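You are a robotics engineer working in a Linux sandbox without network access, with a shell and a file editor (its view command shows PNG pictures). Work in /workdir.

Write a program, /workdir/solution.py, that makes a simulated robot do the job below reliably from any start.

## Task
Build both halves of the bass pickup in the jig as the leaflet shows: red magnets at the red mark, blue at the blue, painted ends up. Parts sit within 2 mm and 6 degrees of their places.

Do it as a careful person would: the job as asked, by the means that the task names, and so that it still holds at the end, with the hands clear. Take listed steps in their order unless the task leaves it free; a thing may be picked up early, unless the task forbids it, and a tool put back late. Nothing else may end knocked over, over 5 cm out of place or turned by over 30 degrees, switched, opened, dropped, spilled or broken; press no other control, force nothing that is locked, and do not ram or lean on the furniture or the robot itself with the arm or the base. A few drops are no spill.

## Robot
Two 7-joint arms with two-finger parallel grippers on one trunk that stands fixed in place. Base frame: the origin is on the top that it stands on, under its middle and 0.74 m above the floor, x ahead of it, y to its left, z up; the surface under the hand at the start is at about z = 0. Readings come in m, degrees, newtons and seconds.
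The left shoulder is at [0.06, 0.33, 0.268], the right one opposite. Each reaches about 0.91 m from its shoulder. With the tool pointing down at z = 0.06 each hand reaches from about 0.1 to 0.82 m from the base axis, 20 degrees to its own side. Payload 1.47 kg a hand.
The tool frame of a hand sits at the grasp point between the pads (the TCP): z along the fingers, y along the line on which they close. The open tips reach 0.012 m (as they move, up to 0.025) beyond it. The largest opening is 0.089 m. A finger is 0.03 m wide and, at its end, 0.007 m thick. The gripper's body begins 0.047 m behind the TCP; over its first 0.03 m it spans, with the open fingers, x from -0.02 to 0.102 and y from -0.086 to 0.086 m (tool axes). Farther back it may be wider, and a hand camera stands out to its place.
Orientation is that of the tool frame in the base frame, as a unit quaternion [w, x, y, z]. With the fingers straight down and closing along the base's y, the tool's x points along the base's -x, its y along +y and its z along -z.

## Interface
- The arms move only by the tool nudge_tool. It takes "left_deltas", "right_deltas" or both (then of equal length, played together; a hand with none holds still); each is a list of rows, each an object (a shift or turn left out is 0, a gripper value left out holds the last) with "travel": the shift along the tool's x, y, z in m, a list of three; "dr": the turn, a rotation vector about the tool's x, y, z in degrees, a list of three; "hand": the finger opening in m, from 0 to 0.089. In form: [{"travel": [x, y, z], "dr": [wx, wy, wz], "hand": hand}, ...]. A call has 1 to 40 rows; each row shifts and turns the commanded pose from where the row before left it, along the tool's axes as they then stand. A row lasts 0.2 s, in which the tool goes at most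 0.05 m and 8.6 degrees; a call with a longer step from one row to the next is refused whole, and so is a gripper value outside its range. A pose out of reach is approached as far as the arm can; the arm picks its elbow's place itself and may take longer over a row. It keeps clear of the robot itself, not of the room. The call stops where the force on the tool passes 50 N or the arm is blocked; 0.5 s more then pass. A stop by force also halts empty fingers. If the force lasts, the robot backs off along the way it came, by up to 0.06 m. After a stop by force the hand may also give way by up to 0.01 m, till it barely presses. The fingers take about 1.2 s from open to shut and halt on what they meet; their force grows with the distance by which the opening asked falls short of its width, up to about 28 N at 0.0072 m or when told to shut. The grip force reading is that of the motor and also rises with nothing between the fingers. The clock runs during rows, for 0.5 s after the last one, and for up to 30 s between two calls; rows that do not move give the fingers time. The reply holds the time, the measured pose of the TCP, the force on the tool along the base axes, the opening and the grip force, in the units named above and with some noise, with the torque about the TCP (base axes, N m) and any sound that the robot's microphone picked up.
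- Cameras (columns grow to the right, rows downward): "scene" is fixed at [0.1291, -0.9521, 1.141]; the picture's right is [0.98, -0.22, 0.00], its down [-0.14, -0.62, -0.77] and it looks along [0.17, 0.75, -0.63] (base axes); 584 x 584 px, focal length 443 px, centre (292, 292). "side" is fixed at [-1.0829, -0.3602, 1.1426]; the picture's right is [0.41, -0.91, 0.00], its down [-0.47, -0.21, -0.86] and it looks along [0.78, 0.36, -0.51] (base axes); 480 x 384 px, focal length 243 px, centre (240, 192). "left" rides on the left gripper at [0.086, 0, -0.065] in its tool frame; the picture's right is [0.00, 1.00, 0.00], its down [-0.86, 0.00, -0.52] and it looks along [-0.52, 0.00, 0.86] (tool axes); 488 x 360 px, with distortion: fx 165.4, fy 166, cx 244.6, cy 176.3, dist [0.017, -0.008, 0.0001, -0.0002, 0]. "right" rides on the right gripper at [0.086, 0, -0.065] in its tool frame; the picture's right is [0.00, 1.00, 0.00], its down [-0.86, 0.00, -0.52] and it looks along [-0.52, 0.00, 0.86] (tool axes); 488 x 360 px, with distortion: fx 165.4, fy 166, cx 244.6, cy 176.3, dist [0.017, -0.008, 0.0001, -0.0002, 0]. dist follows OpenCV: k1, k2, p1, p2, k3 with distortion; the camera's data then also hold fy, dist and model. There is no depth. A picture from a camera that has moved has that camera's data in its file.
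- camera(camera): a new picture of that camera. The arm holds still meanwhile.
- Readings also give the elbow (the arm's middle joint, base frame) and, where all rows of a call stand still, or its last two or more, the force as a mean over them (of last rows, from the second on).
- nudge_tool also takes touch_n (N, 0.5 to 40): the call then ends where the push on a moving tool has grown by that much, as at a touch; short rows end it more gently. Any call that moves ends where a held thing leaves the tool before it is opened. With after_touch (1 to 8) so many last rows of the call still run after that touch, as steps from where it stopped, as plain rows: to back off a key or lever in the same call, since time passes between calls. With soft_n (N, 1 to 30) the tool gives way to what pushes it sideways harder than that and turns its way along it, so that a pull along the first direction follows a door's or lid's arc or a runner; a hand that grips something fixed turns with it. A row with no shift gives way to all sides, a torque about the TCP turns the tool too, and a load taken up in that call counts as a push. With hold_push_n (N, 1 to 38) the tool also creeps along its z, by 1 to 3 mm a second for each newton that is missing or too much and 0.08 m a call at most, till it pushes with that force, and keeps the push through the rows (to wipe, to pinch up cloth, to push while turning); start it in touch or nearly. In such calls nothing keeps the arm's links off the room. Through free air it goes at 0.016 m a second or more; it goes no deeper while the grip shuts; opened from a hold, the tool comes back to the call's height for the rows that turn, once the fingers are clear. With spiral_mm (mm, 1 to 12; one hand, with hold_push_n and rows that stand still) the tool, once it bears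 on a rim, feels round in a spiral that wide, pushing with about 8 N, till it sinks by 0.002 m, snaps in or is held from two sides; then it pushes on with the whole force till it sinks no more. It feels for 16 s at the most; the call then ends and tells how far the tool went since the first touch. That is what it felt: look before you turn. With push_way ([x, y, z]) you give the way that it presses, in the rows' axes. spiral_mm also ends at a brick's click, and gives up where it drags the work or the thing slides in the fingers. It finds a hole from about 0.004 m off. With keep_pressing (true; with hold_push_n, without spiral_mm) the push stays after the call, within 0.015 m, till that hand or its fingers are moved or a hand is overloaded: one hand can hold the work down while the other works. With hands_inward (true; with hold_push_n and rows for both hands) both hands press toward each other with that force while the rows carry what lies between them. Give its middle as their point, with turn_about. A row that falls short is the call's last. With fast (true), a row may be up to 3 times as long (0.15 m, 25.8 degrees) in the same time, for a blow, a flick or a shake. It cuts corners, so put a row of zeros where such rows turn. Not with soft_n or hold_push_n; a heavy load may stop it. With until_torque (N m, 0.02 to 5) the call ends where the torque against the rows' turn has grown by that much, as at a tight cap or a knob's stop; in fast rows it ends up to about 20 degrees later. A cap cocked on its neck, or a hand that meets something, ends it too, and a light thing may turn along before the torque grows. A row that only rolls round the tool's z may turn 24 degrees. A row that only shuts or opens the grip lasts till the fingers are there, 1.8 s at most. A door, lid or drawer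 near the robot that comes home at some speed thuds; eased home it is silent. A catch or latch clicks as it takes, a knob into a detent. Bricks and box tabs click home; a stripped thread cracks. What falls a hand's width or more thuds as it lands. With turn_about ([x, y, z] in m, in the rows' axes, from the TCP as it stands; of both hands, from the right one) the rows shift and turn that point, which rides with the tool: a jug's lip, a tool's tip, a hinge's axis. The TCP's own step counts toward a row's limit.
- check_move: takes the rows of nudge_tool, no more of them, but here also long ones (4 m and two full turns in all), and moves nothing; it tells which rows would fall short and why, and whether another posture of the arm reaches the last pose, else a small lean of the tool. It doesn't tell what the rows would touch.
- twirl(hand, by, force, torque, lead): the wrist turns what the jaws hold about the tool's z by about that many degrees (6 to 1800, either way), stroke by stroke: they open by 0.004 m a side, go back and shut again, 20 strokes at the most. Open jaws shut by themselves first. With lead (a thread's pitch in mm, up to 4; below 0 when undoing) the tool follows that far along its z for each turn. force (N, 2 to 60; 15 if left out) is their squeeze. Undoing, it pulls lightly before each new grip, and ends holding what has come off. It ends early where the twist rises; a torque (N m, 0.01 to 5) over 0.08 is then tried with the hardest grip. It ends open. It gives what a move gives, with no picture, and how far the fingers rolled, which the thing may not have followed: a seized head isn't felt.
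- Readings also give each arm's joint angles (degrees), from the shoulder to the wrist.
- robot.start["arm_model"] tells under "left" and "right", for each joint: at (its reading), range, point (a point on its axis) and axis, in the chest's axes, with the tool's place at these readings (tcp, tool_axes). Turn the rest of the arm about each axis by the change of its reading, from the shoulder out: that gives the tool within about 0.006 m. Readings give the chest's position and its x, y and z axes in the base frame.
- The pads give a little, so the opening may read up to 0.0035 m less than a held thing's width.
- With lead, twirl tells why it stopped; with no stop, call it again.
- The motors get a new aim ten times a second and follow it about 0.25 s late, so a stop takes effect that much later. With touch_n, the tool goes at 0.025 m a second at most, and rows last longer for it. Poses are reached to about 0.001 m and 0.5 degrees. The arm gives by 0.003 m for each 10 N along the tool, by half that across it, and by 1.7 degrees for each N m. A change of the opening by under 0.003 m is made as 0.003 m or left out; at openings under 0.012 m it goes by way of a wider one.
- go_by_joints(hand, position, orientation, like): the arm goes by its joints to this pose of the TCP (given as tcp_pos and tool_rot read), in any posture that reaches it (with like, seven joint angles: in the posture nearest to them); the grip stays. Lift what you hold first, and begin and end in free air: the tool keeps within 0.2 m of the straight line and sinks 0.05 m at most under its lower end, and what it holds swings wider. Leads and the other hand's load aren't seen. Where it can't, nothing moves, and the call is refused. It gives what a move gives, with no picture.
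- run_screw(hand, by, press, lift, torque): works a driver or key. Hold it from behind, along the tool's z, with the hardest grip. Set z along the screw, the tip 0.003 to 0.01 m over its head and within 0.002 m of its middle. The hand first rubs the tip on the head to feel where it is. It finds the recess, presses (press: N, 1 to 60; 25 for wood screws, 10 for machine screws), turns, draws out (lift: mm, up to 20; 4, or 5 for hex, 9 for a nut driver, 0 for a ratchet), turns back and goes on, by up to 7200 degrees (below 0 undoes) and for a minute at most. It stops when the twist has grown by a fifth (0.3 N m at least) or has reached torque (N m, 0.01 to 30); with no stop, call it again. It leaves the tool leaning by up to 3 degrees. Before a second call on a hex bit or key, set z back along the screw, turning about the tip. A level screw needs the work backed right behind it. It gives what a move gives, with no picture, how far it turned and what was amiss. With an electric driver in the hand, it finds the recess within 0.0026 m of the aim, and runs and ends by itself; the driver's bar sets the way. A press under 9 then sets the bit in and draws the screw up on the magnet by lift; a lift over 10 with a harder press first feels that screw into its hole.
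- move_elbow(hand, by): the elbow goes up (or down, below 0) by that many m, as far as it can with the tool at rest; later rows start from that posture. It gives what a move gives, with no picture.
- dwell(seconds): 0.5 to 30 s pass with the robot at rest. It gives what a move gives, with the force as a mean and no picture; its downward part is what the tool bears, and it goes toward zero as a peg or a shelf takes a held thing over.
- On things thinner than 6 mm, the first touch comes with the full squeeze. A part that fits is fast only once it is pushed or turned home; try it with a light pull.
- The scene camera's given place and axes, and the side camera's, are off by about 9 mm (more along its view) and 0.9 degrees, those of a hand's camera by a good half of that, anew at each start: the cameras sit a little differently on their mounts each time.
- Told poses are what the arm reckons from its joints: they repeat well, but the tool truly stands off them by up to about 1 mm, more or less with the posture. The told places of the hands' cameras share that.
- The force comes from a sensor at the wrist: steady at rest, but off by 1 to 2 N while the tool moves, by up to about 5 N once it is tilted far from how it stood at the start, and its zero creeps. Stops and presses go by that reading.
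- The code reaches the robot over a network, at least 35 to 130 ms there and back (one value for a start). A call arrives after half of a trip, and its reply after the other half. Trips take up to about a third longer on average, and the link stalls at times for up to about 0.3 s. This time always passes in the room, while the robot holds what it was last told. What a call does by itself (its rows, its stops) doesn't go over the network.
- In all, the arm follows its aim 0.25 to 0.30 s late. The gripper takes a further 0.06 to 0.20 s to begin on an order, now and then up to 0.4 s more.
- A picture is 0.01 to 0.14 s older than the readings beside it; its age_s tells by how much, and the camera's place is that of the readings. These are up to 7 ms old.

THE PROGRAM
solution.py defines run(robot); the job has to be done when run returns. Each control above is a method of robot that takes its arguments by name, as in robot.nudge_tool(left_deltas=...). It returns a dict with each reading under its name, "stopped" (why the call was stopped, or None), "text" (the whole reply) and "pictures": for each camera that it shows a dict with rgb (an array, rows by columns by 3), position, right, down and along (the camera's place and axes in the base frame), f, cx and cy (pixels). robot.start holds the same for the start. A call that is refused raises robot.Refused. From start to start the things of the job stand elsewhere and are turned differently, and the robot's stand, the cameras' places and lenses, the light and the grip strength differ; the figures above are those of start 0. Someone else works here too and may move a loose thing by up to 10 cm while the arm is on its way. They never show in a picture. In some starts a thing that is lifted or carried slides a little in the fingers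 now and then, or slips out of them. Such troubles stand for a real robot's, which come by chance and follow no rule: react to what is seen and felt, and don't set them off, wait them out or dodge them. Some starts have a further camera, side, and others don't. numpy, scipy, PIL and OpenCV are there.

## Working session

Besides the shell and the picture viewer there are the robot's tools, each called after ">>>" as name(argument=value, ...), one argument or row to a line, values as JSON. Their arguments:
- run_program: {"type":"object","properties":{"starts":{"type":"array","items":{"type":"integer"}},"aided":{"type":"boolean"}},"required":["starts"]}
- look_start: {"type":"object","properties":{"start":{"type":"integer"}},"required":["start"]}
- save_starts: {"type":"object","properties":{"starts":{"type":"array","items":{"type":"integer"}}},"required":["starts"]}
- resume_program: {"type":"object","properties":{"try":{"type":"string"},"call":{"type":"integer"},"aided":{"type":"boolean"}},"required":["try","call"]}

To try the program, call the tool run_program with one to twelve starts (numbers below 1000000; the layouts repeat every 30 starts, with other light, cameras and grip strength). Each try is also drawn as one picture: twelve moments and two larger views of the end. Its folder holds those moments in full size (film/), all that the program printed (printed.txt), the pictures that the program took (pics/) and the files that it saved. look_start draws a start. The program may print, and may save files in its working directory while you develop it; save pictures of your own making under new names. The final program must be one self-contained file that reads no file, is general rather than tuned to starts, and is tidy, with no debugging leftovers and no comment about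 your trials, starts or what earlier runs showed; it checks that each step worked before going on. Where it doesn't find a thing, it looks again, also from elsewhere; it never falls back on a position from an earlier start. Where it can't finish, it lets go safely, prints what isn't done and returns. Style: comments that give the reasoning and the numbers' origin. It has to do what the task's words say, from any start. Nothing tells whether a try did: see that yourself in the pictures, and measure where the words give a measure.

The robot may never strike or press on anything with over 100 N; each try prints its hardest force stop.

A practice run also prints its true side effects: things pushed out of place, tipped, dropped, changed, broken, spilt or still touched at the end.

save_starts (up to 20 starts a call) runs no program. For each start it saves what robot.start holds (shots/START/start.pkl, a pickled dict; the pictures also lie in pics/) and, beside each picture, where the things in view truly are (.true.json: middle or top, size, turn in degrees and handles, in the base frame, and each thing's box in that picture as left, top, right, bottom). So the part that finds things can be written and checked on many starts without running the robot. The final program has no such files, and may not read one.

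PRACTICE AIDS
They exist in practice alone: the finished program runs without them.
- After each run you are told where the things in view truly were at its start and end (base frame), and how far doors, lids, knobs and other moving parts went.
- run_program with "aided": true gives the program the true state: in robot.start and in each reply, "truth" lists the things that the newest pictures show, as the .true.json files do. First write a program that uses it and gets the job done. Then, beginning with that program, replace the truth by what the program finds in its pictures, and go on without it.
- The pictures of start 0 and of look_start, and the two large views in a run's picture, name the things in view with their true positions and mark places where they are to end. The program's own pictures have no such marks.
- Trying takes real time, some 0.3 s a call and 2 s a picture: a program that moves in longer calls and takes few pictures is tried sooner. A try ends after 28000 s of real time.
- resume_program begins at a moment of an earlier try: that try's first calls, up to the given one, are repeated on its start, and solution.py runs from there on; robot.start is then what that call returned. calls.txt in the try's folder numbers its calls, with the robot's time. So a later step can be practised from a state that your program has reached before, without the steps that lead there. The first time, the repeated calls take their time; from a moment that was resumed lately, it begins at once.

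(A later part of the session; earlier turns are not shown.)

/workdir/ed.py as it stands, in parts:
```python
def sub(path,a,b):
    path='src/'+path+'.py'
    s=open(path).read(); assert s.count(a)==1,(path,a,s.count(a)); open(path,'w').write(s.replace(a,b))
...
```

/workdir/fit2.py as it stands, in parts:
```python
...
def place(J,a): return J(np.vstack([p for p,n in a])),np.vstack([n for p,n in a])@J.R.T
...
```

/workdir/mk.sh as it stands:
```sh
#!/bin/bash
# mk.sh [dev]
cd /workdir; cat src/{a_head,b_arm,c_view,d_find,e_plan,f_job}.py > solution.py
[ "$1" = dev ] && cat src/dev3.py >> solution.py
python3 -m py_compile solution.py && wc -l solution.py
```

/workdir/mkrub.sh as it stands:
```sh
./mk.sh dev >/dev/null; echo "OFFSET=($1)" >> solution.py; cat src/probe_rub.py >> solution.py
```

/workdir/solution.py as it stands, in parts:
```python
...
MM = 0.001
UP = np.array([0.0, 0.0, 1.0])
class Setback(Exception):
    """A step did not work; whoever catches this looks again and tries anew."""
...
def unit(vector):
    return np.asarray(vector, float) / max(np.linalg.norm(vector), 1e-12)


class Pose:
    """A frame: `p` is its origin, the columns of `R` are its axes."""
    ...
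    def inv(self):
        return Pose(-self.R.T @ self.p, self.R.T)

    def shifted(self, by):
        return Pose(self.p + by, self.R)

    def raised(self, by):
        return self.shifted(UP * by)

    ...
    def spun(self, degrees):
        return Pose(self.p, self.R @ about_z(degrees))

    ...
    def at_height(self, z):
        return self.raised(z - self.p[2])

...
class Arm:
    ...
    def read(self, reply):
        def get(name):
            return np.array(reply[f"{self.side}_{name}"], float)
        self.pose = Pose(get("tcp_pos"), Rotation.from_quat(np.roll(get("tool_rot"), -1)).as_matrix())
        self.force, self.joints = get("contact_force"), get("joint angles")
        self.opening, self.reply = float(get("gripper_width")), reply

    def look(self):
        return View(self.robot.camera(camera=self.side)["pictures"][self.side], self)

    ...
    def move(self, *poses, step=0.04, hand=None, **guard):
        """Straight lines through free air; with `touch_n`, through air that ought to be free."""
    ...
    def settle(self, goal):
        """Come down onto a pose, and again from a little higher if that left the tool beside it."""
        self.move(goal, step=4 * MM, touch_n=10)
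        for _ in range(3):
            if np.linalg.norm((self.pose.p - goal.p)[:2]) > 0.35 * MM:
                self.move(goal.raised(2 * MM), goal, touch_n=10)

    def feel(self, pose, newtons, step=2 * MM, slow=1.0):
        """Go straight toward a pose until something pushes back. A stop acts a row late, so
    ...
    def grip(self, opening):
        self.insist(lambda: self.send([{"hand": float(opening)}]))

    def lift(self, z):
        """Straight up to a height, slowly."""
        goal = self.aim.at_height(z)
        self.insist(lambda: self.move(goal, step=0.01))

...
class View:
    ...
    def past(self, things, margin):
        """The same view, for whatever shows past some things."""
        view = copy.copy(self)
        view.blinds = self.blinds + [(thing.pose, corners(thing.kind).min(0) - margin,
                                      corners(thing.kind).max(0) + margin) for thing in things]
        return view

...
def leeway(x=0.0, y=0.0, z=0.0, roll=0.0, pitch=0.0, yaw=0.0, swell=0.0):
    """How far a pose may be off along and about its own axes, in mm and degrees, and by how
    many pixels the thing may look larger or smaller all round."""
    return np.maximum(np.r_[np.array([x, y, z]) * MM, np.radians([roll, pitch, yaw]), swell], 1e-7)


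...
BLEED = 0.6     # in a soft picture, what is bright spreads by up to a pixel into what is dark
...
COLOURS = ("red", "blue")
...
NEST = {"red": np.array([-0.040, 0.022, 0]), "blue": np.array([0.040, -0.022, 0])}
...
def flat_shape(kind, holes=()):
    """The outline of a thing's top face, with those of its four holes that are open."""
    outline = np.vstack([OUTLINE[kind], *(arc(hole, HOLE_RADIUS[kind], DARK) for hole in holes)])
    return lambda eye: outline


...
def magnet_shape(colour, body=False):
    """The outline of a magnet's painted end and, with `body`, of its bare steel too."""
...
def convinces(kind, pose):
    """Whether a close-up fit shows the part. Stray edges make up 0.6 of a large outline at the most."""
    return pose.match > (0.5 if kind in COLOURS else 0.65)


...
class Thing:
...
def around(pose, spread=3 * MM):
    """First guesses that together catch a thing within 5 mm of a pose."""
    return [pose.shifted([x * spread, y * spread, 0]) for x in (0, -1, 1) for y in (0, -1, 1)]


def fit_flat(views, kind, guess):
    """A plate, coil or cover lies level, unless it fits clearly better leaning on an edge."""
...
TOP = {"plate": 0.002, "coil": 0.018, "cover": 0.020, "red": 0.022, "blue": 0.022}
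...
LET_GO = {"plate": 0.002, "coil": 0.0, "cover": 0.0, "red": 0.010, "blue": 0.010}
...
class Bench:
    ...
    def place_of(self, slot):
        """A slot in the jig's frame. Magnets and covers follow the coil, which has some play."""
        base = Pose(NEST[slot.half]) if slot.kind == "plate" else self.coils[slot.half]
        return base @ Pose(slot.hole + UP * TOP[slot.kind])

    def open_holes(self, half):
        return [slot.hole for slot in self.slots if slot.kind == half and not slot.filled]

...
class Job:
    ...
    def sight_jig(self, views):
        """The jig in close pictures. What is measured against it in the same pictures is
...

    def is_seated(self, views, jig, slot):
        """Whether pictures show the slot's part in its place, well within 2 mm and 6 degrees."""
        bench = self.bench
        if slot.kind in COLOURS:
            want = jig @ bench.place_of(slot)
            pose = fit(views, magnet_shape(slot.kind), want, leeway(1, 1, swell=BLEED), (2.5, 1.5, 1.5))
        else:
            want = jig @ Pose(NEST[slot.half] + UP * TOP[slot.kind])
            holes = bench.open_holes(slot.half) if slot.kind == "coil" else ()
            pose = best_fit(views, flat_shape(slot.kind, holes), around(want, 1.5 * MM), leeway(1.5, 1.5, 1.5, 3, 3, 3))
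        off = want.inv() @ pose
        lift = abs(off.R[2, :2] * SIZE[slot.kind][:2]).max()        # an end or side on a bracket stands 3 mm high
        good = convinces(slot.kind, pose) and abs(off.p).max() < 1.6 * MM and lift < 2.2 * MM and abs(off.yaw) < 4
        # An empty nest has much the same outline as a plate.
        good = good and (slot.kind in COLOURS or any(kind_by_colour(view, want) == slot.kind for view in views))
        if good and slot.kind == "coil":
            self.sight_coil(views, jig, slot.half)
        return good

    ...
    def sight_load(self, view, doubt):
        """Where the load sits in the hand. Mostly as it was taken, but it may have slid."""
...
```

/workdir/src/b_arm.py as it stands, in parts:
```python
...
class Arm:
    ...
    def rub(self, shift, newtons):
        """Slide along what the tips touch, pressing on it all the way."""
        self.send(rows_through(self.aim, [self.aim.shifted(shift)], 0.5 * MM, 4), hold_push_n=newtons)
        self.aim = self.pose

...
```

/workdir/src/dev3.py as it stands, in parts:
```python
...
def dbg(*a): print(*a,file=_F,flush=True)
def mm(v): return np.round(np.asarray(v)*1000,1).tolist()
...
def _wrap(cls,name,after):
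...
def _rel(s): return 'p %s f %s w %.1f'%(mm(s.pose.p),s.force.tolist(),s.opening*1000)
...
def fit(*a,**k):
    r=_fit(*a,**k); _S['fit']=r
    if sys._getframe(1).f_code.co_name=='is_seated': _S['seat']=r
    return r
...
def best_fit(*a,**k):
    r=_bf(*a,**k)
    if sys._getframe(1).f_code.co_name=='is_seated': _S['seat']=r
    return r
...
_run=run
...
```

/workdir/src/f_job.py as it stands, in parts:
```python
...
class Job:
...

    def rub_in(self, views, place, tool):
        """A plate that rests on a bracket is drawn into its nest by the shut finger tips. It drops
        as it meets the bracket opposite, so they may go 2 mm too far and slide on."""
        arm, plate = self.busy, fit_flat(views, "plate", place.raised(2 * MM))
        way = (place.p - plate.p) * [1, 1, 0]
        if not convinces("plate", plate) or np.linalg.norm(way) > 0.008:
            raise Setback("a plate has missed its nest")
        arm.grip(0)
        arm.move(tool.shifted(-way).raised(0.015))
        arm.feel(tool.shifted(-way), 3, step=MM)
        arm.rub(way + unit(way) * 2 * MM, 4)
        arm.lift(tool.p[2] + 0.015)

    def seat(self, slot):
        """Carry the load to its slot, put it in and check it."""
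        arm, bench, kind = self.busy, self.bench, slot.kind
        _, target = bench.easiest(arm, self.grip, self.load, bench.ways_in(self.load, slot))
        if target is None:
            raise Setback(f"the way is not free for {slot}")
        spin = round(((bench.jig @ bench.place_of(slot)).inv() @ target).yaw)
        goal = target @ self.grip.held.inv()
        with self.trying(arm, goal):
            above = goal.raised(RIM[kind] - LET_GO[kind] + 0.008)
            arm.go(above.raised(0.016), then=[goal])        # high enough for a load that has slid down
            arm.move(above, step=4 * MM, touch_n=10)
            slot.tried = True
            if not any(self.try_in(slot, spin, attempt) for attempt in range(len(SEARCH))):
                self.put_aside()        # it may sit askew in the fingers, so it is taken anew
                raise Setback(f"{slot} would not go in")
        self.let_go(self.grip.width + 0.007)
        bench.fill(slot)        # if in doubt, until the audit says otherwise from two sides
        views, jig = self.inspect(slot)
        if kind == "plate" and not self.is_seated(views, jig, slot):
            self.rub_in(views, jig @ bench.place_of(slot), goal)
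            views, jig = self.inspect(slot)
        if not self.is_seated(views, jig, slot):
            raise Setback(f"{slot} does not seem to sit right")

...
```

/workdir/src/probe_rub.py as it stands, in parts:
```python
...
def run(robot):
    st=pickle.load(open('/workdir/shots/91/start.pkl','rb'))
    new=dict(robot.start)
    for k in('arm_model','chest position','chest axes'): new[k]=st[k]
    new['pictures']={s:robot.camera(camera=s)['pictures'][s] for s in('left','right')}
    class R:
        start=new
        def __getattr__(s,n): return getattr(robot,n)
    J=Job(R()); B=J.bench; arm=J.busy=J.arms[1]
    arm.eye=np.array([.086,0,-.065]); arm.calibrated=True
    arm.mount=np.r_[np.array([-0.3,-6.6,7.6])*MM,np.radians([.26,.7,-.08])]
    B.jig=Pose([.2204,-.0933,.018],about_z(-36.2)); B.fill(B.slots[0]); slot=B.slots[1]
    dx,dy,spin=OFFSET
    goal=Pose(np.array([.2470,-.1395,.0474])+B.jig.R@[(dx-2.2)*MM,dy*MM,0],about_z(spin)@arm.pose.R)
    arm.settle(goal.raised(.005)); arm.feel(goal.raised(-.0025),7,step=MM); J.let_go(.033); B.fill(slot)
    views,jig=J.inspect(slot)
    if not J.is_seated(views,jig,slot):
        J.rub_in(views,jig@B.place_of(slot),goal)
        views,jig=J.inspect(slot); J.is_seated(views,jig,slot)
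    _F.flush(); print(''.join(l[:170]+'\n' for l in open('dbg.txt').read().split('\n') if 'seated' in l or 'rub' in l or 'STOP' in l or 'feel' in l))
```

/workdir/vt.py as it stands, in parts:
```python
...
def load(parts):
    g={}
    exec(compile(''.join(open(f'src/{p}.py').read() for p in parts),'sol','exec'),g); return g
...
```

```bash
cd /workdir; cat src/c_view.py; for r in 055 056 057 058; do echo == $r; cat runs/${r}_start91/printed.txt | cut -c1-200; done; cat src/dev3.py
```

```text
# --------------------------------------------------------------------------- pictures

class View:
    """One picture of a hand's camera, with the geometry that goes with it."""

    def __init__(self, picture, arm):
        self.arm, self.tool = arm, arm.pose
        self.rgb = picture["rgb"].astype(np.float32)
        self.focal = np.array([picture["f"], picture.get("fy", picture["f"])])
        self.centre = np.array([picture["cx"], picture["cy"]])
        self.dist = np.array(picture.get("dist", np.zeros(5)))
        u, _, vt = np.linalg.svd(np.transpose([picture[k] for k in ("right", "down", "along")]))
        # The picture's own position is rounded to 1 mm; the tool's reading is ten times finer.
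        self.told = Pose(self.tool(arm.eye), u @ vt)
        # What blocks the view, as boxes (a frame and two corners): each finger and its knuckle.
        half, tip = arm.opening / 2, tip_reach(arm.opening)
        self.blinds = [(self.tool, [-0.0158, side * (half + 0.3 * MM), -0.06], [0.0158, side * (half + thick), end])
                       for side in (1, -1) for thick, end in ((0.011, tip + 0.5 * MM), (0.045, tip - 0.036))]

    def past(self, things, margin):
        """The same view, for whatever shows past some things."""
        view = copy.copy(self)
        view.blinds = self.blinds + [(thing.pose, corners(thing.kind).min(0) - margin,
                                      corners(thing.kind).max(0) + margin) for thing in things]
        return view

    def camera(self, mount=None):
        return self.told.varied(self.arm.mount if mount is None else mount)

    def project(self, points, mount=None):
        camera = self.camera(mount)
        local = (np.asarray(points) - camera.p) @ camera.R
        flat = np.clip(local[..., :2] / np.maximum(local[..., 2:], 1e-4), -2.2, 2.2)
        x, y = flat[..., 0], flat[..., 1]
        k1, k2, p1, p2, k3 = self.dist
        r2 = np.minimum(x * x + y * y, 4.0)
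        radial = 1 + r2 * (k1 + r2 * (k2 + r2 * k3))
        bent = np.stack([x * radial + 2 * p1 * x * y + p2 * (r2 + 2 * x * x),
                         y * radial + 2 * p2 * x * y + p1 * (r2 + 2 * y * y)], -1)
        return bent * self.focal + self.centre

    def rays(self, pixels):
        matrix = np.diag([*self.focal, 1.0])
        matrix[:2, 2] = self.centre
        flat = cv2.undistortPoints(np.reshape(pixels, (-1, 1, 2)).astype(float), matrix, self.dist)
        return np.c_[flat[:, 0], np.ones(len(flat))] @ self.camera().R.T

    def on_level(self, pixels, z):
        """Where the pixels' rays meet the level z."""
        origin, rays = self.camera().p, self.rays(pixels)
        return origin + rays * ((z - origin[2]) / np.minimum(rays[:, 2:], -1e-6))

    def sample(self, pixels, image=None):
        image = self.rgb if image is None else image
        grid = np.asarray(pixels, np.float32).reshape(-1, pixels.shape[-2], 2)
        values = cv2.remap(image, grid, None, cv2.INTER_CUBIC, borderMode=cv2.BORDER_REPLICATE)
        return values.reshape(pixels.shape[:-1] + image.shape[2:])

    def sees(self, points):
        """Which points lie in the picture and are not hidden."""
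        pixels = self.project(points)
        height, width = self.rgb.shape[:2]
        seen = (pixels.min(-1) > 4) & (pixels[..., 0] < width - 5) & (pixels[..., 1] < height - 75)
        for frame, *ends in self.blinds:
            eye = frame.inv()(self.camera().p)
            way = frame.inv()(points) - eye
            way[abs(way) < 1e-9] = 1e-9
            a, b = ((corner - eye) / way for corner in ends)
            enter, leave = np.minimum(a, b).max(-1), np.maximum(a, b).min(-1)
            seen &= (enter > leave) | (enter > 1)
        return seen


# --------------------------------------------------------------------------- fitting outlines

# Colour keys: the weights for red, green and blue under which a shape is brighter than
# what lies around it. ANY takes an edge between any two colours.
ANY = np.zeros(3)
BRIGHT = np.ones(3) / np.sqrt(3)
DARK = -BRIGHT
GREEN = unit([-1.0, 0.6, 0.2])
PAINT = {"red": unit([1.0, -1.45, 0.45]), "blue": unit([0.35, -1.35, 1.0])}


def edges(points, tangents, inside, key):
    """Samples of an outline, one to a row: place, direction, a point inside, colour key."""
    points = np.asarray(points, float)
    return np.hstack([np.broadcast_to(part, points.shape) for part in (points, tangents, inside, key)])


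def oblong(length, width, key, middle=(0, 0, 0), corner=3 * MM):
    """The straight sides of a level rectangle, sampled every 2.5 mm."""
    sides = []
    for along, across, span, reach in ((0, 1, length, width), (1, 0, width, length)):
        steps = np.linspace(corner - span / 2, span / 2 - corner, int(span / 0.0025) - 1)
        for sign in (1, -1):
            points = np.outer(steps, np.eye(3)[along]) + np.eye(3)[across] * sign * reach / 2
            sides.append(edges(points + middle, np.eye(3)[along], middle, key))
    return np.vstack(sides)


def arc(middle, radius, key, start=0.0, span=2 * np.pi, count=16, inside=None):
    angle = start + span * (np.arange(count) + 0.5) / count
    cos, sin = np.cos(angle), np.sin(angle)
    return edges(np.c_[cos, sin, 0 * cos] * radius + middle, np.c_[-sin, cos, 0 * cos],
                 middle if inside is None else inside, key)


def find_edges(view, pose, outline, reach, swell):
    """For each visible sample: its place, the edge pixel found within `reach` px across the
    outline (grown by `swell` px), the direction across, and whether there was an edge at all."""
    outline = outline[view.sees(pose(outline[:, :3]))]
    points, keys = outline[:, :3], outline[:, 9:]
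    if not len(points):
        return points, np.zeros((0, 2)), np.zeros((0, 2)), np.zeros(0, bool)
    pixels = view.project(pose(points))
    along = view.project(pose(points + outline[:, 3:6] * 1e-4)) - pixels
    along /= np.maximum(np.linalg.norm(along, axis=1, keepdims=True), 1e-9)
    across = along[:, ::-1] * [1, -1]
    across *= np.sign(((pixels - view.project(pose(outline[:, 6:9]))) * across).sum(1))[:, None]
    pixels = pixels + across * swell
    steps = np.arange(-reach - 1, reach + 1.01, 0.25)
    lines = pixels[:, None] + across[:, None] * steps[:, None]
    profile = sum(view.sample(lines + k * along[:, None]) for k in (-0.7, 0, 0.7)) / 3
    slope = ndimage.gaussian_filter1d(profile, 2.0, axis=1, order=1) * 4
    strength = np.where(keys.any(1)[:, None], -(slope * keys[:, None]).sum(2),
                        np.linalg.norm(slope, axis=2))
    peaks = (strength == ndimage.maximum_filter1d(strength, 3, axis=1)) & (abs(steps) <= reach)
    best = np.clip((strength * peaks * np.exp(-(steps / reach) ** 2)).argmax(1), 1, len(steps) - 2)
    rows = np.arange(len(points))
    a, b, c = (strength[rows, best + k] for k in (-1, 0, 1))
    offset = steps[best] + 0.125 * np.clip((a - c) / np.minimum(a - 2 * b + c, -1e-9), -1, 1)
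    found = peaks[rows, best] & (b > 2.5)       # grain alone gives up to 2 levels a pixel
    return points, pixels + across * offset[:, None], across, found


def leeway(x=0.0, y=0.0, z=0.0, roll=0.0, pitch=0.0, yaw=0.0, swell=0.0):
    """How far a pose may be off along and about its own axes, in mm and degrees, and by how
    many pixels the thing may look larger or smaller all round."""
    return np.maximum(np.r_[np.array([x, y, z]) * MM, np.radians([roll, pitch, yaw]), swell], 1e-7)


MOUNT_LEEWAY = leeway(6, 6, 6, 0.6, 0.6, 0.6)[:6]       # the makers' figures for a hand's camera
BLEED = 0.6     # in a soft picture, what is bright spreads by up to a pixel into what is dark


def fit(views, shape, guess, loose, reaches=(4, 2.5, 1.5, 1.5), calibrate=False):
    """The pose at which a shape's outline lies best on the edges in the views.

    `shape(eye)` gives the outline as seen from a point in its own frame. With `calibrate`
    the camera's mount is solved for, too. The pose gets a `match`: the share of the visible
    outline that lies within 0.8 px of an edge, and `seen`: the share that is visible."""
    arm = views[0].arm
    scale = np.r_[loose, MOUNT_LEEWAY] if calibrate else loose
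    state = np.r_[np.zeros(7), arm.mount / MOUNT_LEEWAY] if calibrate else np.zeros(7)

    def misfit(state, pairs):
        change, swell, mount = np.split(state * scale, [6, 7])
        pose, mount = guess.varied(change), mount if calibrate else None
        return swell + np.concatenate([((view.project(pose(points), mount) - pixels) * across).sum(1)
                                       for view, (points, pixels, across, _) in zip(views, pairs)])

    for reach in reaches:
        pose, swell = guess.varied((state * scale)[:6]), state[6] * scale[6]
        outlines = [shape(pose.inv()(view.camera().p)) for view in views]
        pairs = [find_edges(view, pose, outline, reach, swell) for view, outline in zip(views, outlines)]
        found = np.concatenate([pair[3] for pair in pairs])
        error = misfit(state, pairs)
        slopes = np.transpose([(misfit(state + step * 1e-6 / scale, pairs) - error) * size / 1e-6
                               for step, size in zip(np.eye(len(state)), scale)])
        change = np.zeros(len(state))
        for tolerance in np.geomspace(reach, max(0.35, reach / 5), 5):
            # Stray edges weigh little. Neighbouring samples share their errors, so each
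            # counts as good to 0.6 px only, though it scatters by 0.2.
            weight = found / (1 + ((error + slopes @ change) / tolerance) ** 2) / 0.6 ** 2
            change = -np.linalg.solve(slopes.T @ (slopes * weight[:, None]) + np.eye(len(state)),
                                      slopes.T @ (error * weight) + state)
        state = state + change
        if calibrate:
            arm.mount = state[7:] * MOUNT_LEEWAY
    pose = guess.varied((state * scale)[:6])
    pose.match = np.sum(found & (abs(misfit(state, pairs)) < 0.8)) / max(len(found), 1)
    pose.seen = len(found) / sum(map(len, outlines))
    return pose


# --------------------------------------------------------------------------- the things
# Sizes in m, measured by triangulation. A thing's frame has its origin in the middle of its
# top face (for a magnet: of its painted end), z up and x along its length.

COLOURS = ("red", "blue")
SIZE = {"plate": (0.056, 0.026, 0.002), "coil": (0.056, 0.026, 0.016), "cover": (0.061, 0.031, 0.014),
        "jig": (0.190, 0.130, 0.018), "stand": (0.140, 0.096, 0.018), "board": (0.186, 0.176, 0.008),
        "bracket": (0.012, 0.034, 0.005), "riser": (0.007, 0.024, 0.008),
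        "red": (0.008, 0.008, 0.020), "blue": (0.008, 0.008, 0.020),
        "coil on edge": (0.056, 0.016, 0.026), "cover on edge": (0.061, 0.014, 0.031),
        "upturned cover": (0.061, 0.031, 0.014)}
# How a part may come to rest after a fall. Plates and coils are the same either way up.
TUMBLED = {"coil on edge": "coil", "cover on edge": "cover", "upturned cover": "cover"}
COVER_DEPTH = 0.0125
JIG_TOP, BOARD_TOP, RISER_TOP, STAND_HOLE_FLOOR = SIZE["jig"][2], SIZE["board"][2], 0.016, 0.012
BRACKETS = np.array([[x, 0, SIZE["bracket"][2]] for x in (-0.026, 0.026)])    # from a nest's middle
RISERS = np.array([[x, 0, 0] for x in (-0.019, 0.019)])                       # from a plate's middle
NEST = {"red": np.array([-0.040, 0.022, 0]), "blue": np.array([0.040, -0.022, 0])}
MARK = {"red": np.array([-0.040, 0.051, 0]), "blue": np.array([0.040, -0.051, 0])}
MARK_SIZE = (0.062, 0.014)
HOLES = np.outer([-0.018, -0.006, 0.006, 0.018], [1, 0, 0])
HOLE_RADIUS = {"coil": 0.0041, "cover": 0.0044}
STAND_HOLES = np.array([[x, y, 0] for x in (-0.048, -0.016, 0.016, 0.048) for y in (-0.026, 0.026)])
MAGNET_RADIUS, MAGNET_LENGTH = 0.004, 0.020
BAND = (0.001, 0.0045)      # the paint's full width lies this far below the chamfered end
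CAP = -UP * np.mean(BAND)

OUTLINE = {
    "jig": np.vstack([oblong(*MARK_SIZE, PAINT[c], MARK[c] + 0.3 * MM * UP, 1.5 * MM) for c in COLOURS]),
    "plate": oblong(0.0555, 0.0256, ANY),       # its edges are rounded off a little
    "board": oblong(0.182, 0.172, GREEN),       # its felt
    "upturned cover": oblong(0.061, 0.031, BRIGHT),
    "cover on edge": oblong(0.059, 0.014, BRIGHT),
    "coil on edge": oblong(0.052, 0.0135, ANY, -1.5 * MM * UP),     # the copper between its flanges
    **{kind: oblong(*SIZE[kind][:2], ANY) for kind in ("coil", "cover", "stand")},
}


def flat_shape(kind, holes=()):
    """The outline of a thing's top face, with those of its four holes that are open."""
    outline = np.vstack([OUTLINE[kind], *(arc(hole, HOLE_RADIUS[kind], DARK) for hole in holes)])
    return lambda eye: outline


def upturned_shape(eye):
    """The outline of a cover's rim, and of as much of its holes as shows through it."""
    holes = np.vstack([arc(hole - UP * COVER_DEPTH, HOLE_RADIUS["cover"], ANY) for hole in HOLES])
    at_rim = holes[:, :3] + (eye - holes[:, :3]) * COVER_DEPTH / (eye[2] + COVER_DEPTH)
    shows = (abs(at_rim) < np.divide(SIZE["cover"], 2) - 2 * MM).all(1)
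    return np.vstack([OUTLINE["upturned cover"], holes[shows]])


def magnet_shape(colour, body=False):
    """The outline of a magnet's painted end and, with `body`, of its bare steel too."""
    def shape(eye):
        facing = np.arctan2(eye[1], eye[0])
        near, far = facing - np.pi / 2, facing + np.pi / 2
        key = PAINT[colour]
        parts = [arc(-UP * BAND[0], MAGNET_RADIUS, key, far if eye[2] > 0 else near, np.pi, 10, CAP),
                 arc(-UP * BAND[1], MAGNET_RADIUS, key, near, np.pi, 10, CAP)]
        for side in (near, far):
            rim = np.array([np.cos(side), np.sin(side), 0]) * MAGNET_RADIUS
            parts.append(edges(rim - np.outer(np.linspace(*BAND, 3), UP), UP, CAP, key))
            if body:
                parts.append(edges(rim - np.outer(np.linspace(0.35, 0.9, 8), UP * MAGNET_LENGTH), UP, CAP, ANY))
        if body:
            parts.append(arc(-UP * (MAGNET_LENGTH - BAND[0]), MAGNET_RADIUS, ANY,
                             far if eye[2] < -MAGNET_LENGTH else near, np.pi, 6, CAP))
        return np.vstack(parts)
    return shape


def loose_shape(kind, body=False):
    if kind in COLOURS:
        return magnet_shape(kind, body)
    if kind == "upturned cover":
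        return upturned_shape
    return flat_shape(kind, HOLES if kind in HOLE_RADIUS else ())


def convinces(kind, pose):
    """Whether a close-up fit shows the part. Stray edges make up 0.6 of a large outline at the most."""
    return pose.match > (0.5 if kind in COLOURS else 0.65)


def name_of(part):
    return f"{part} magnet" if part in COLOURS else part


class Thing:
    def __init__(self, kind, pose):
        self.kind, self.pose, self.part = kind, pose, TUMBLED.get(kind, kind)
        self.set_aside = False

    def __str__(self):
        return name_of(self.part)

    @property
    def lies(self):
        """Whether it is a magnet on its side."""
        return bool(self.kind in COLOURS and self.pose.tilt > 45)

    @property
    def upright(self):
        return not self.lies and self.kind not in TUMBLED


def corners(kind):
    return np.array(list(itertools.product((-0.5, 0.5), (-0.5, 0.5), (-1, 0)))) * SIZE[kind]


class Box:
    """The upright box round a thing, squared up with its longest level side."""

    def __init__(self, kind, pose):
        self.axes = about_z(heading(pose.R[:, np.argmax(np.hypot(*pose.R[:2]) * SIZE[kind])]))
        points = pose(corners(kind)) @ self.axes
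        self.low, self.high = points.min(0), points.max(0)
        self.bottom, self.top = self.low[2], self.high[2]

    def distance(self, points):
        """How far points lie beside the box, seen from above; below 0 within it."""
        local = (np.atleast_2d(points) @ self.axes)[:, :2]
        beyond = np.maximum(self.low[:2] - local, local - self.high[:2])
        return np.linalg.norm(beyond.clip(0), axis=1) + beyond.max(1).clip(None, 0)

    def filling(self):
        """Points all over its underside, 4 mm apart at most."""
        x, y = (np.linspace(a, b, int((b - a) / 0.004) + 2) for a, b in zip(self.low[:2], self.high[:2]))
        return np.array(list(itertools.product(x, y, [self.bottom]))) @ self.axes.T
== 055
    feel True short [-0.9, 0.2, -5.6] p [246.8, -139.1, 50.5] f [-0.9, -0.1, 0.3] w 26.1
    seated a plate at the blue mark False off [2.3, -0.3, 2.4] yaw -1.1 tilt 5.7 m 0.97 s 1.00 TRUE d [0.1, -0.0, -0.8] yaw -37.0 tilt 5
    feel True short [-0.5, 0.0, -2.5] p [248.7, -141.1, 49.9] f [0.5, -0.2, 1.0] w 0.0
    rub [-3.1, 3.0, -0.0] p [247.0, -139.1, 47.1] f [-1.2, -1.8, 6.6] w 0.0 None
    seated a plate at the blue mark True off [0.3, 0.3, -0.2] yaw 0.3 tilt 0.9 m 0.98 s 1.00 TRUE d [0.6, -0.4, -0.9] yaw -36.0 tilt 0

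== 056
    feel True short [-1.2, 0.3, -4.0] p [243.2, -136.4, 49.1] f [-0.1, 0.1, 0.8] w 26.1
    seated a plate at the blue mark False off [-2.9, 0.0, 2.5] yaw -0.0 tilt 2.9 m 0.87 s 1.00 TRUE d [-0.3, -0.6, -0.9] yaw -36.0 tilt 5
    feel True short [-0.7, 0.2, -2.6] p [243.6, -136.8, 50.1] f [-0.4, 0.1, 0.7] w 0.0
    rub [-2.0, 1.7, -0.0] p [243.0, -135.1, 49.9] f [0.9, -2.8, 6.4] w 0.0 None
    seated a plate at the blue mark False off [-0.1, 0.5, 2.1] yaw -0.8 tilt 5.5 m 0.88 s 1.00 TRUE d [3.4, -2.8, -1.2] yaw -37.0 tilt 6

== 057
    feel True short [-1.1, 0.5, -6.2] p [246.5, -135.5, 51.2] f [-0.3, -0.2, 0.6] w 26.1
    seated a plate at the blue mark False off [0.6, 2.3, 1.5] yaw -0.1 tilt 9.4 m 0.99 s 1.00 TRUE d [0.3, -0.7, -1.9] yaw -37.0 tilt 12
    feel True short [-1.3, 0.2, -3.8] p [247.7, -134.0, 51.4] f [0.2, 0.1, 0.1] w 0.0
    rub [-1.3, -4.2, -0.0] p [247.8, -138.0, 47.0] f [-2.3, 0.1, 5.8] w 0.0 None
    seated a plate at the blue mark True off [0.6, -0.2, 0.1] yaw 0.3 tilt 1.2 m 0.97 s 1.00 TRUE d [-0.4, 0.1, -0.2] yaw -36.0 tilt 0

== 058
    feel True short [-1.8, 0.3, -6.1] p [246.1, -140.7, 51.3] f [-0.3, -0.1, 0.8] w 26.1
    seated a plate at the blue mark True off [-0.1, -0.4, 0.3] yaw -0.0 tilt 0.4 m 0.97 s 1.00 TRUE d [-0.1, -0.5, 0.1] yaw -36.0 tilt 0



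# ---- development wrapper
import pickle, time, sys, traceback
LOG=[]; _T0=time.time(); _F=open('dbg.txt','w')
def dbg(*a): print(*a,file=_F,flush=True)
def mm(v): return np.round(np.asarray(v)*1000,1).tolist()
def ps(P): return '%s yaw %.1f tilt %.1f'%(mm(P.p),P.yaw,P.tilt)+(' m %.2f s %.2f'%(P.match,getattr(P,'seen',-1)) if hasattr(P,'match') else '')
_NAMES={'coil on edge':'wound','cover on edge':'pickup cover','upturned cover':'pickup cover','plate':'plate','coil':'wound','cover':'cover','red':'north','blue':'south','jig':'jig'}
_S={'truth':None,'job':None}
def tr(kind,pose):
    T=[t for t in _S['truth'] or [] if _NAMES[kind] in t['name']]
    if not T: return ''
    c=pose([0,0,-SIZE[kind][2]/2]); t=min(T,key=lambda t:np.linalg.norm(t['centre']-c))
    return 'TRUE d %s yaw %s tilt %s'%(mm(c-t['centre']),t['yaw'],t['tilt'])
def _look(self):
    o=self.robot.camera(camera=self.side); v=View(o['pictures'][self.side],self); _S['truth']=o.get('truth')
    j=_S['job']; tag=sys._getframe(1).f_code.co_name
    if tag=='look_twice': tag=sys._getframe(2).f_code.co_name
    rep={k:x for k,x in self.reply.items() if k not in('pictures','truth','arm_model')}
    st=dict(mount=self.mount.copy(),eye=self.eye,jig=j.bench.jig and (j.bench.jig.p,j.bench.jig.R),load=j.load and (j.load.kind,j.grip.held.p,j.grip.held.R),
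            coils={k:(c.p,c.R) for k,c in j.bench.coils.items()},filled=[s.filled for s in j.bench.slots])
    o=dict(o); o['state']=st; LOG.append((tag,self.side,rep,o)); dbg('  look #%d %s t %.0f'%(len(LOG)-1,tag,self.reply['clock'])); return v
Arm.look=_look
def _wrap(cls,name,after):
    f=getattr(cls,name)
    def g(self,*a,**k):
        try: r=f(self,*a,**k)
        except Setback as e:
            if cls is Job: dbg('  !!',name,e)
            raise
        after(self,r,*a,**k); return r
    setattr(cls,name,g)
def _rel(s): return 'p %s f %s w %.1f'%(mm(s.pose.p),s.force.tolist(),s.opening*1000)
_wrap(Arm,'settle',lambda s,r,goal:dbg('    settle miss',mm((goal.inv()@s.pose).p),'%.2f'%(goal.inv()@s.pose).yaw))
_wrap(Arm,'feel',lambda s,r,pose,*a,**k:dbg('    feel',r,'short',mm((pose.inv()@s.pose).p),_rel(s)))
_wrap(Arm,'grip',lambda s,r,*a:dbg('    grip',_rel(s)))
_go=Arm.go
def _g(s,goal,*a,**k):
    try: _go(s,goal,*a,**k)
    except OutOfReach as e: dbg('    OOR',e,ps(goal),s.joints.round().tolist()); raise
Arm.go=_g
_wrap(Arm,'swing',lambda s,r,p,j,*a:dbg('    POSTURE',s.side,j.round().tolist(),s.joints.round().tolist()) if abs(j-s.joints).max()>8 else None)
_wrap(Job,'sight_jig',lambda s,r,v:dbg('    jig',ps(r)))
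_wrap(Job,'sight_coil',lambda s,r,v,j,h:dbg('    coil',h,mm(s.bench.coils[h].p-NEST[h]),'%.2f'%s.bench.coils[h].yaw,'m %.2f s %.2f'%(_S['fit'].match,_S['fit'].seen)))
_wrap(Job,'sight_part',lambda s,r,v,t:dbg('    part',ps(t.pose),tr(t.kind,t.pose)))
_wrap(Job,'sight_offer',lambda s,r,v,t:dbg('    offer',r.kind,ps(r.pose),'moved',ps(t.pose.inv()@r.pose)))
_wrap(Job,'sight_load',lambda s,r,v,d:dbg('    load',ps(r),'m %.2f'%_S['fit'].match,'blind',tr(s.load.kind,v.tool@s.grip.held)))
_wrap(Job,'try_in',lambda s,r,sl,sp,a:dbg('    TRY',sl.kind,a,r))
_wrap(Job,'close_on',lambda s,r,a,t,g:dbg('    held',ps(r.held)))
_wrap(Job,'calibrate',lambda s,r,a,_:dbg('  cal',a.side,mm(a.mount[:3]),np.degrees(a.mount[3:]).round(2),ps(s.bench.jig)))
_wrap(Job,'take_stock',lambda s,r:[dbg('  loose',t.kind,ps(t.pose)) for t in s.bench.loose])
_wrap(Job,'is_seated',lambda s,r,v,j,sl:dbg('    seated',sl,r,'off',ps((j@s.bench.place_of(sl)).inv()@_S['seat']),'m %.2f s %.2f'%(_S['seat'].match,_S['seat'].seen),tr(sl.kind,_S['seat'])))
_wrap(Bench,'best_plan',lambda s,r,sl,b:dbg('PLAN',sl,'ASIDE' if r[1] is None else '',r[0].arm.side,r[0].thing.kind,'cost %.1f drawback %.1f'%(r[0].cost,r[0].grip.drawback),ps(r[0].pose),'real %.0f'%(time.time()-_T0)))
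for _n in('hand_over','seat','put_aside','take','audit','recover'): _wrap(Job,_n,lambda s,r,*a,_n=_n:dbg('  done',_n))
_fit=fit
def fit(*a,**k):
    r=_fit(*a,**k); _S['fit']=r
    if sys._getframe(1).f_code.co_name=='is_seated': _S['seat']=r
    return r
_bf=best_fit
def best_fit(*a,**k):
    r=_bf(*a,**k)
    if sys._getframe(1).f_code.co_name=='is_seated': _S['seat']=r
    return r
_init=Job.__init__
class _P:
    def __init__(s,r): s.r=r
    def __getattr__(s,n):
        f=getattr(s.r,n)
        if n not in('go_by_joints','move_elbow','nudge_tool'): return f
        def g(**k):
            try: o=f(**k)
            except s.r.Refused as e: dbg('    REFUSED',n,str(e)[:300]); raise
            if o['stopped'] and 'changed by as much' not in o['stopped']: dbg('    STOP',o['stopped'][:200],'t',o['clock'])
            return o
        return g
def _i(s,r): _init(s,_P(r)); _S['job']=s
Job.__init__=_i
_run=run
def run(robot):
    try: _run(robot)
    except Exception: dbg(traceback.format_exc()); print(traceback.format_exc())
    pickle.dump(LOG,open('log.pkl','wb')); dbg('END real %.0f'%(time.time()-_T0))
```

```bash
cd /workdir; cat ed.py; python3 - <<'E'
from ed import *
sub('f_job','''    def is_seated(self, views, jig, slot):
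        """Whether pictures show the slot's part in its place, well within 2 mm and 6 degrees."""
        bench = self.bench
        if slot.kind in COLOURS:
            want = jig @ bench.place_of(slot)
            pose = fit(views, magnet_shape(slot.kind), want, leeway(1, 1, swell=BLEED), (2.5, 1.5, 1.5))
        else:
            want = jig @ Pose(NEST[slot.half] + UP * TOP[slot.kind])
            holes = bench.open_holes(slot.half) if slot.kind == "coil" else ()
            pose = best_fit(views, flat_shape(slot.kind, holes), around(want, 1.5 * MM), leeway(1.5, 1.5, 1.5, 3, 3, 3))
        off = want.inv() @ pose
''','''    def sight_slot(self, views, jig, slot):
        """Where the slot's part belongs, and where pictures show it."""
        if slot.kind in COLOURS:
            want = jig @ self.bench.place_of(slot)
            return want, fit(views, magnet_shape(slot.kind), want, leeway(1, 1, swell=BLEED), (2.5, 1.5, 1.5))
        want = jig @ Pose(NEST[slot.half] + UP * TOP[slot.kind])
        shape = flat_shape(slot.kind, self.bench.open_holes(slot.half) if slot.kind == "coil" else ())
        return want, best_fit(views, shape, around(want, 1.5 * MM), leeway(1.5, 1.5, 1.5, 3, 3, 3))

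    def is_seated(self, views, jig, slot):
        """Whether pictures show the slot's part in its place, well within 2 mm and 6 degrees."""
        want, pose = self.sight_slot(views, jig, slot)
        off = want.inv() @ pose
''')
sub('f_job','''    def rub_in(self, views, place, tool):
        """A plate that rests on a bracket is drawn into its nest by the shut finger tips. It drops
        as it meets the bracket opposite, so they may go 2 mm too far and slide on."""
        arm, plate = self.busy, fit_flat(views, "plate", place.raised(2 * MM))
        way = (place.p - plate.p) * [1, 1, 0]
        if not convinces("plate", plate) or np.linalg.norm(way) > 0.008:
            raise Setback("a plate has missed its nest")
        arm.grip(0)
        arm.move(tool.shifted(-way).raised(0.015))
        arm.feel(tool.shifted(-way), 3, step=MM)
        arm.rub(way + unit(way) * 2 * MM, 4)
        arm.lift(tool.p[2] + 0.015)
''','''    def rub_in(self, place, plate, tool):
        """A plate that rests on a bracket is drawn into its nest by the shut finger tips. It drops
        as it meets the bracket opposite, and they slide on; so the stroke can be a generous one."""
        if not convinces("plate", plate):
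            raise Setback("a plate has missed its nest")
        # A bracket's edge can pass for the plate's, so its slope counts too: 0.7 mm downhill for each degree.
        arm, way = self.busy, unit((place.p - plate.p + 0.04 * plate.R[:, 2]) * [1, 1, 0])
        start = tool.shifted(-way * 3 * MM)
        arm.grip(0)
        arm.move(start.raised(0.015))
        arm.feel(start, 3, step=MM)
        arm.rub(way * 6 * MM, 4)
        arm.lift(tool.p[2] + 0.015)
''')
sub('f_job','''            self.rub_in(views, jig @ bench.place_of(slot), goal)
''','''            self.rub_in(*self.sight_slot(views, jig, slot), goal)
''')
E
sed -i "s/J.rub_in(views,jig@B.place_of(slot),goal)/J.rub_in(*J.sight_slot(views,jig,slot),goal)/" src/probe_rub.py
sed -i "s/co_name=='is_seated'/co_name=='sight_slot'/" src/dev3.py
sh mkrub.sh "-2.8,0,0"; tail -3 solution.py | cut -c1-100
```

```text
def sub(path,a,b):
    path='src/'+path+'.py'
    s=open(path).read(); assert s.count(a)==1,(path,a,s.count(a)); open(path,'w').write(s.replace(a,b))
def between(path,a,b,new):
    path='src/'+path+'.py'
    s=open(path).read(); i=s.index(a); j=s.index(b,i) if b else len(s); open(path,'w').write(s[:i]+new+s[j:])
        J.rub_in(*J.sight_slot(views,jig,slot),goal)
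        views,jig=J.inspect(slot); J.is_seated(views,jig,slot)
    _F.flush(); print(''.join(l[:170]+'\n' for l in open('dbg.txt').read().split('\n') if 'seated' i
```

>>> resume_program(
  try="054_start91",
  call=381,
  aided=true,
)

```text
start 91: the program crashed; ended at 437 s after 14 calls; force stops 0; side effects: none; picture: runs/059_start91/film.png
truly, at the start (base frame, m): pickup jig middle [0.221, -0.093, 0.012], turned -36.0 degrees; brass base plate middle [0.209, 0.18, 0.017], turned -87.0 degrees; wound coil middle [0.272, 0.154, 0.016], turned -90.0 degrees; pickup cover middle [0.248, 0.296, 0.007], turned 132.0 degrees; north pole magnet middle [0.19, -0.27, 0.004], turned -82.0 degrees; north pole magnet middle [0.234, -0.284, 0.022], turned -90.0 degrees; north pole magnet middle [0.286, -0.316, 0.022], turned -90.0 degrees; north pole magnet middle [0.315, -0.307, 0.01], turned -3.0 degrees; brass base plate middle [0.209, 0.09, 0.017], turned -92.0 degrees; wound coil middle [0.343, 0.164, 0.016], turned 10.0 degrees; pickup cover middle [0.337, 0.09, 0.015], turned -96.0 degrees; south pole magnet middle [0.286, -0.252, 0.022], turned -90.0 degrees; south pole magnet middle [0.314, -0.256, 0.01], turned 72.0 degrees; south pole magnet middle [0.234, -0.316, 0.022], turned -90.0 degrees; south pole magnet middle [0.234, -0.348, 0.022], turned -90.0 degrees; pickup leaflet middle [0.497, -0.086, 0.133], turned -89.0 degrees
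truly, at the end (base frame, m): pickup jig middle [0.221, -0.093, 0.012], turned -36.0 degrees; brass base plate middle [0.171, 0.179, 0.001], turned -98.0 degrees; wound coil middle [0.278, 0.152, 0.016], turned -91.0 degrees; pickup cover middle [0.248, 0.296, 0.007], turned 132.0 degrees; north pole magnet middle [0.19, -0.27, 0.004], turned -82.0 degrees; north pole magnet middle [0.234, -0.284, 0.022], turned -90.0 degrees; north pole magnet middle [0.286, -0.316, 0.022], turned -90.0 degrees; north pole magnet middle [0.315, -0.307, 0.01], turned -3.0 degrees; brass base plate middle [0.202, -0.051, 0.019], turned -36.0 degrees; wound coil middle [0.349, 0.16, 0.016], turned 9.0 degrees; pickup cover middle [0.342, 0.087, 0.015], turned -97.0 degrees; south pole magnet middle [0.286, -0.252, 0.022], turned -90.0 degrees; south pole magnet middle [0.314, -0.256, 0.01], turned 72.0 degrees; south pole magnet middle [0.234, -0.316, 0.022], turned -90.0 degrees; south pole magnet middle [0.234, -0.348, 0.022], turned -90.0 degrees; pickup leaflet middle [0.497, -0.086, 0.133], turned -89.0 degrees
Traceback (most recent call last):
  File "solution.py", line 1989, in run
    J.rub_in(*J.sight_slot(views,jig,slot),goal)
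    ~~~~~~~~^^^^^^^^^^^^^^^^^^^^^^^^^^^^^^^^^^^^
  File "solution.py", line 1755, in rub_in
    raise Setback("a plate has missed its nest")
<run_path>.Setback: a plate has missed its nest
```

```bash
cd /workdir; ls runs/059_start91 runs/059_start91/pics; cat runs/059_start91/dbg.txt | cut -c1-200; tail -20 runs/059_start91/calls.txt | cut -c1-160
```

```text
runs/059_start91:
calls.txt
dbg.txt
film
film.png
pics
printed.txt
solution.py

runs/059_start91/pics:
419_right.json
419_right.png
420_left.json
420_left.png
421_right.json
421_right.png
431_right.json
431_right.png
434_right.json
434_right.png
    settle miss [0.0, 0.3, 0.2] -0.00
    feel True short [-0.1, -0.1, -0.6] p [242.9, -136.6, 45.5] f [-0.1, -0.1, 0.5] w 0.0
    grip p [242.9, -136.8, 46.3] f [-0.2, 0.0, 0.5] w 32.7
  look #0 inspect t 436
  look #1 inspect t 437
    jig [221.2, -92.8, 17.4] yaw -36.4 tilt 0.2 m 1.00 s 0.73
    seated a plate at the blue mark False off [-0.3, 0.3, 0.2] yaw 0.0 tilt 1.2 m 0.53 s 1.00 TRUE d [38.3, -82.8, -0.4] yaw -36.0 tilt 0
376 422.7 s nudge_tool
377 423.9 s go_by_joints
378 423.9 s check_move
379 424.7 s nudge_tool
380 426.3 s nudge_tool
381 426.4 s camera
382 426.4 s camera
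383 426.5 s camera
384 427.7 s nudge_tool
385 428.9 s nudge_tool
386 431.4 s nudge_tool
387 432.1 s nudge_tool
388 433.5 s nudge_tool
389 434.5 s nudge_tool
390 434.6 s check_move
391 435.9 s nudge_tool
392 435.9 s camera
393 436.0 s check_move
394 437.0 s nudge_tool
395 437.0 s camera
```

View /workdir/runs/059_start91/film.png

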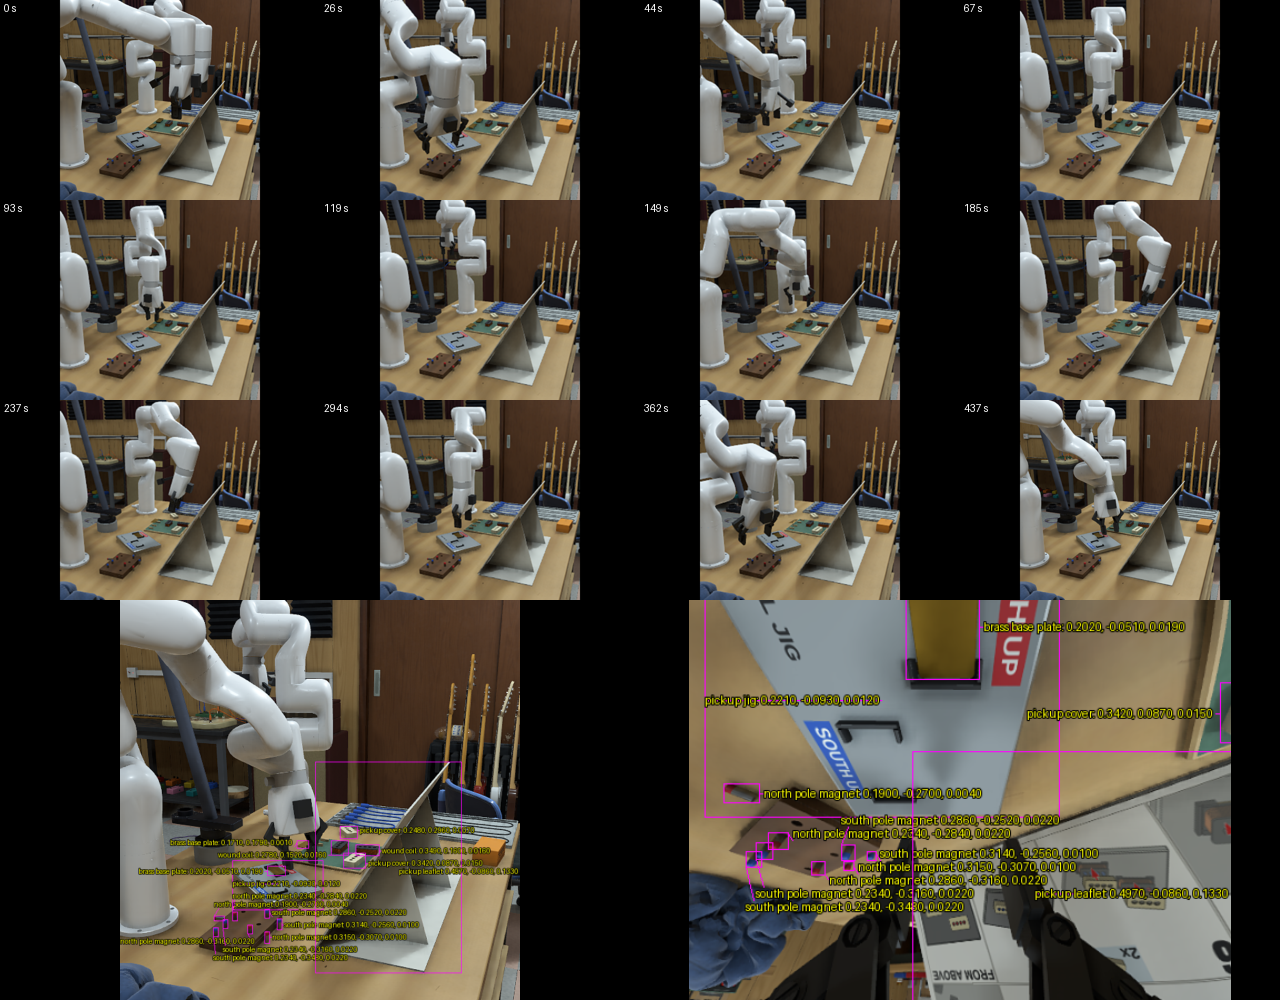

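```bash
cd /workdir; cat > src/probe_rub2.py <<'E'

_wrap(Arm,'rub',lambda s,r,w,n:dbg('    rub',mm(w),_rel(s),s.reply['stopped']))
_try=Job.try_in
_OFFS=[]
def _bad_try(self,slot,spin,attempt):
    if slot.kind!='plate' or not _OFFS: return _try(self,slot,spin,attempt)
    dx,dy,turnby=_OFFS.pop(0); dbg('    OFFSET',dx,dy,turnby)
    arm=self.busy; view=arm.look(); held=self.sight_load(view,False)
    jig=self.sight_jig([view.past([Thing('plate',view.tool@held)],MM)])
    goal=((jig@self.bench.place_of(slot)@Pose([dx*MM,dy*MM,0])).spun(spin+turnby)).raised(LET_GO['plate'])@held.inv()
    arm.settle(goal.raised(.005)); arm.feel(arm.aim.at_height(goal.p[2]-.0025),7,step=MM)
    return True
Job.try_in=_bad_try
class _Done(BaseException): pass
_adv=Job.advance
def _a(self,slot):
    if slot.kind!='plate': raise _Done
    _adv(self,slot)
Job.advance=_a
def run(robot):
    sets=[[(-2.8,0,0),(2.6,0,0)],[(0,-2.4,0),(-3.5,1,0)],[(2,2,0),(-2.2,-1.5,4)]]
    k=int(abs(robot.start['pictures']['scene']['position'][0])*1e4)%3
    _OFFS.extend(sets[k])
    try: _run(robot)
    except _Done: pass
    _F.flush(); print(''.join(l[:170]+'\n' for l in open('dbg.txt').read().split('\n') if any(w in l for w in('seated','rub','STOP','OFFSET','!!','part'))))
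E
python3 - <<'E'
import pickle,glob
for d in sorted(glob.glob('/workdir/shots/*/start.pkl')):
    s=pickle.load(open(d,'rb')); print(d.split('/')[-2], int(abs(s['pictures']['scene']['position'][0])*1e4)%3, end=' | ')
E
./mk.sh dev; cat src/probe_rub2.py >> solution.py; python3 -m py_compile solution.py
```

```text
0 1 | 1 0 | 10 1 | 11 0 | 12 1 | 13 0 | 14 1 | 15 2 | 16 0 | 17 2 | 18 1 | 19 1 | 2 0 | 20 1 | 21 1 | 22 1 | 23 2 | 24 2 | 25 1 | 26 1 | 27 1 | 28 1 | 29 2 | 3 2 | 4 1 | 5 2 | 6 0 | 7 2 | 8 0 | 81 1 | 83 2 | 9 0 | 91 0 | 1968 solution.py
```

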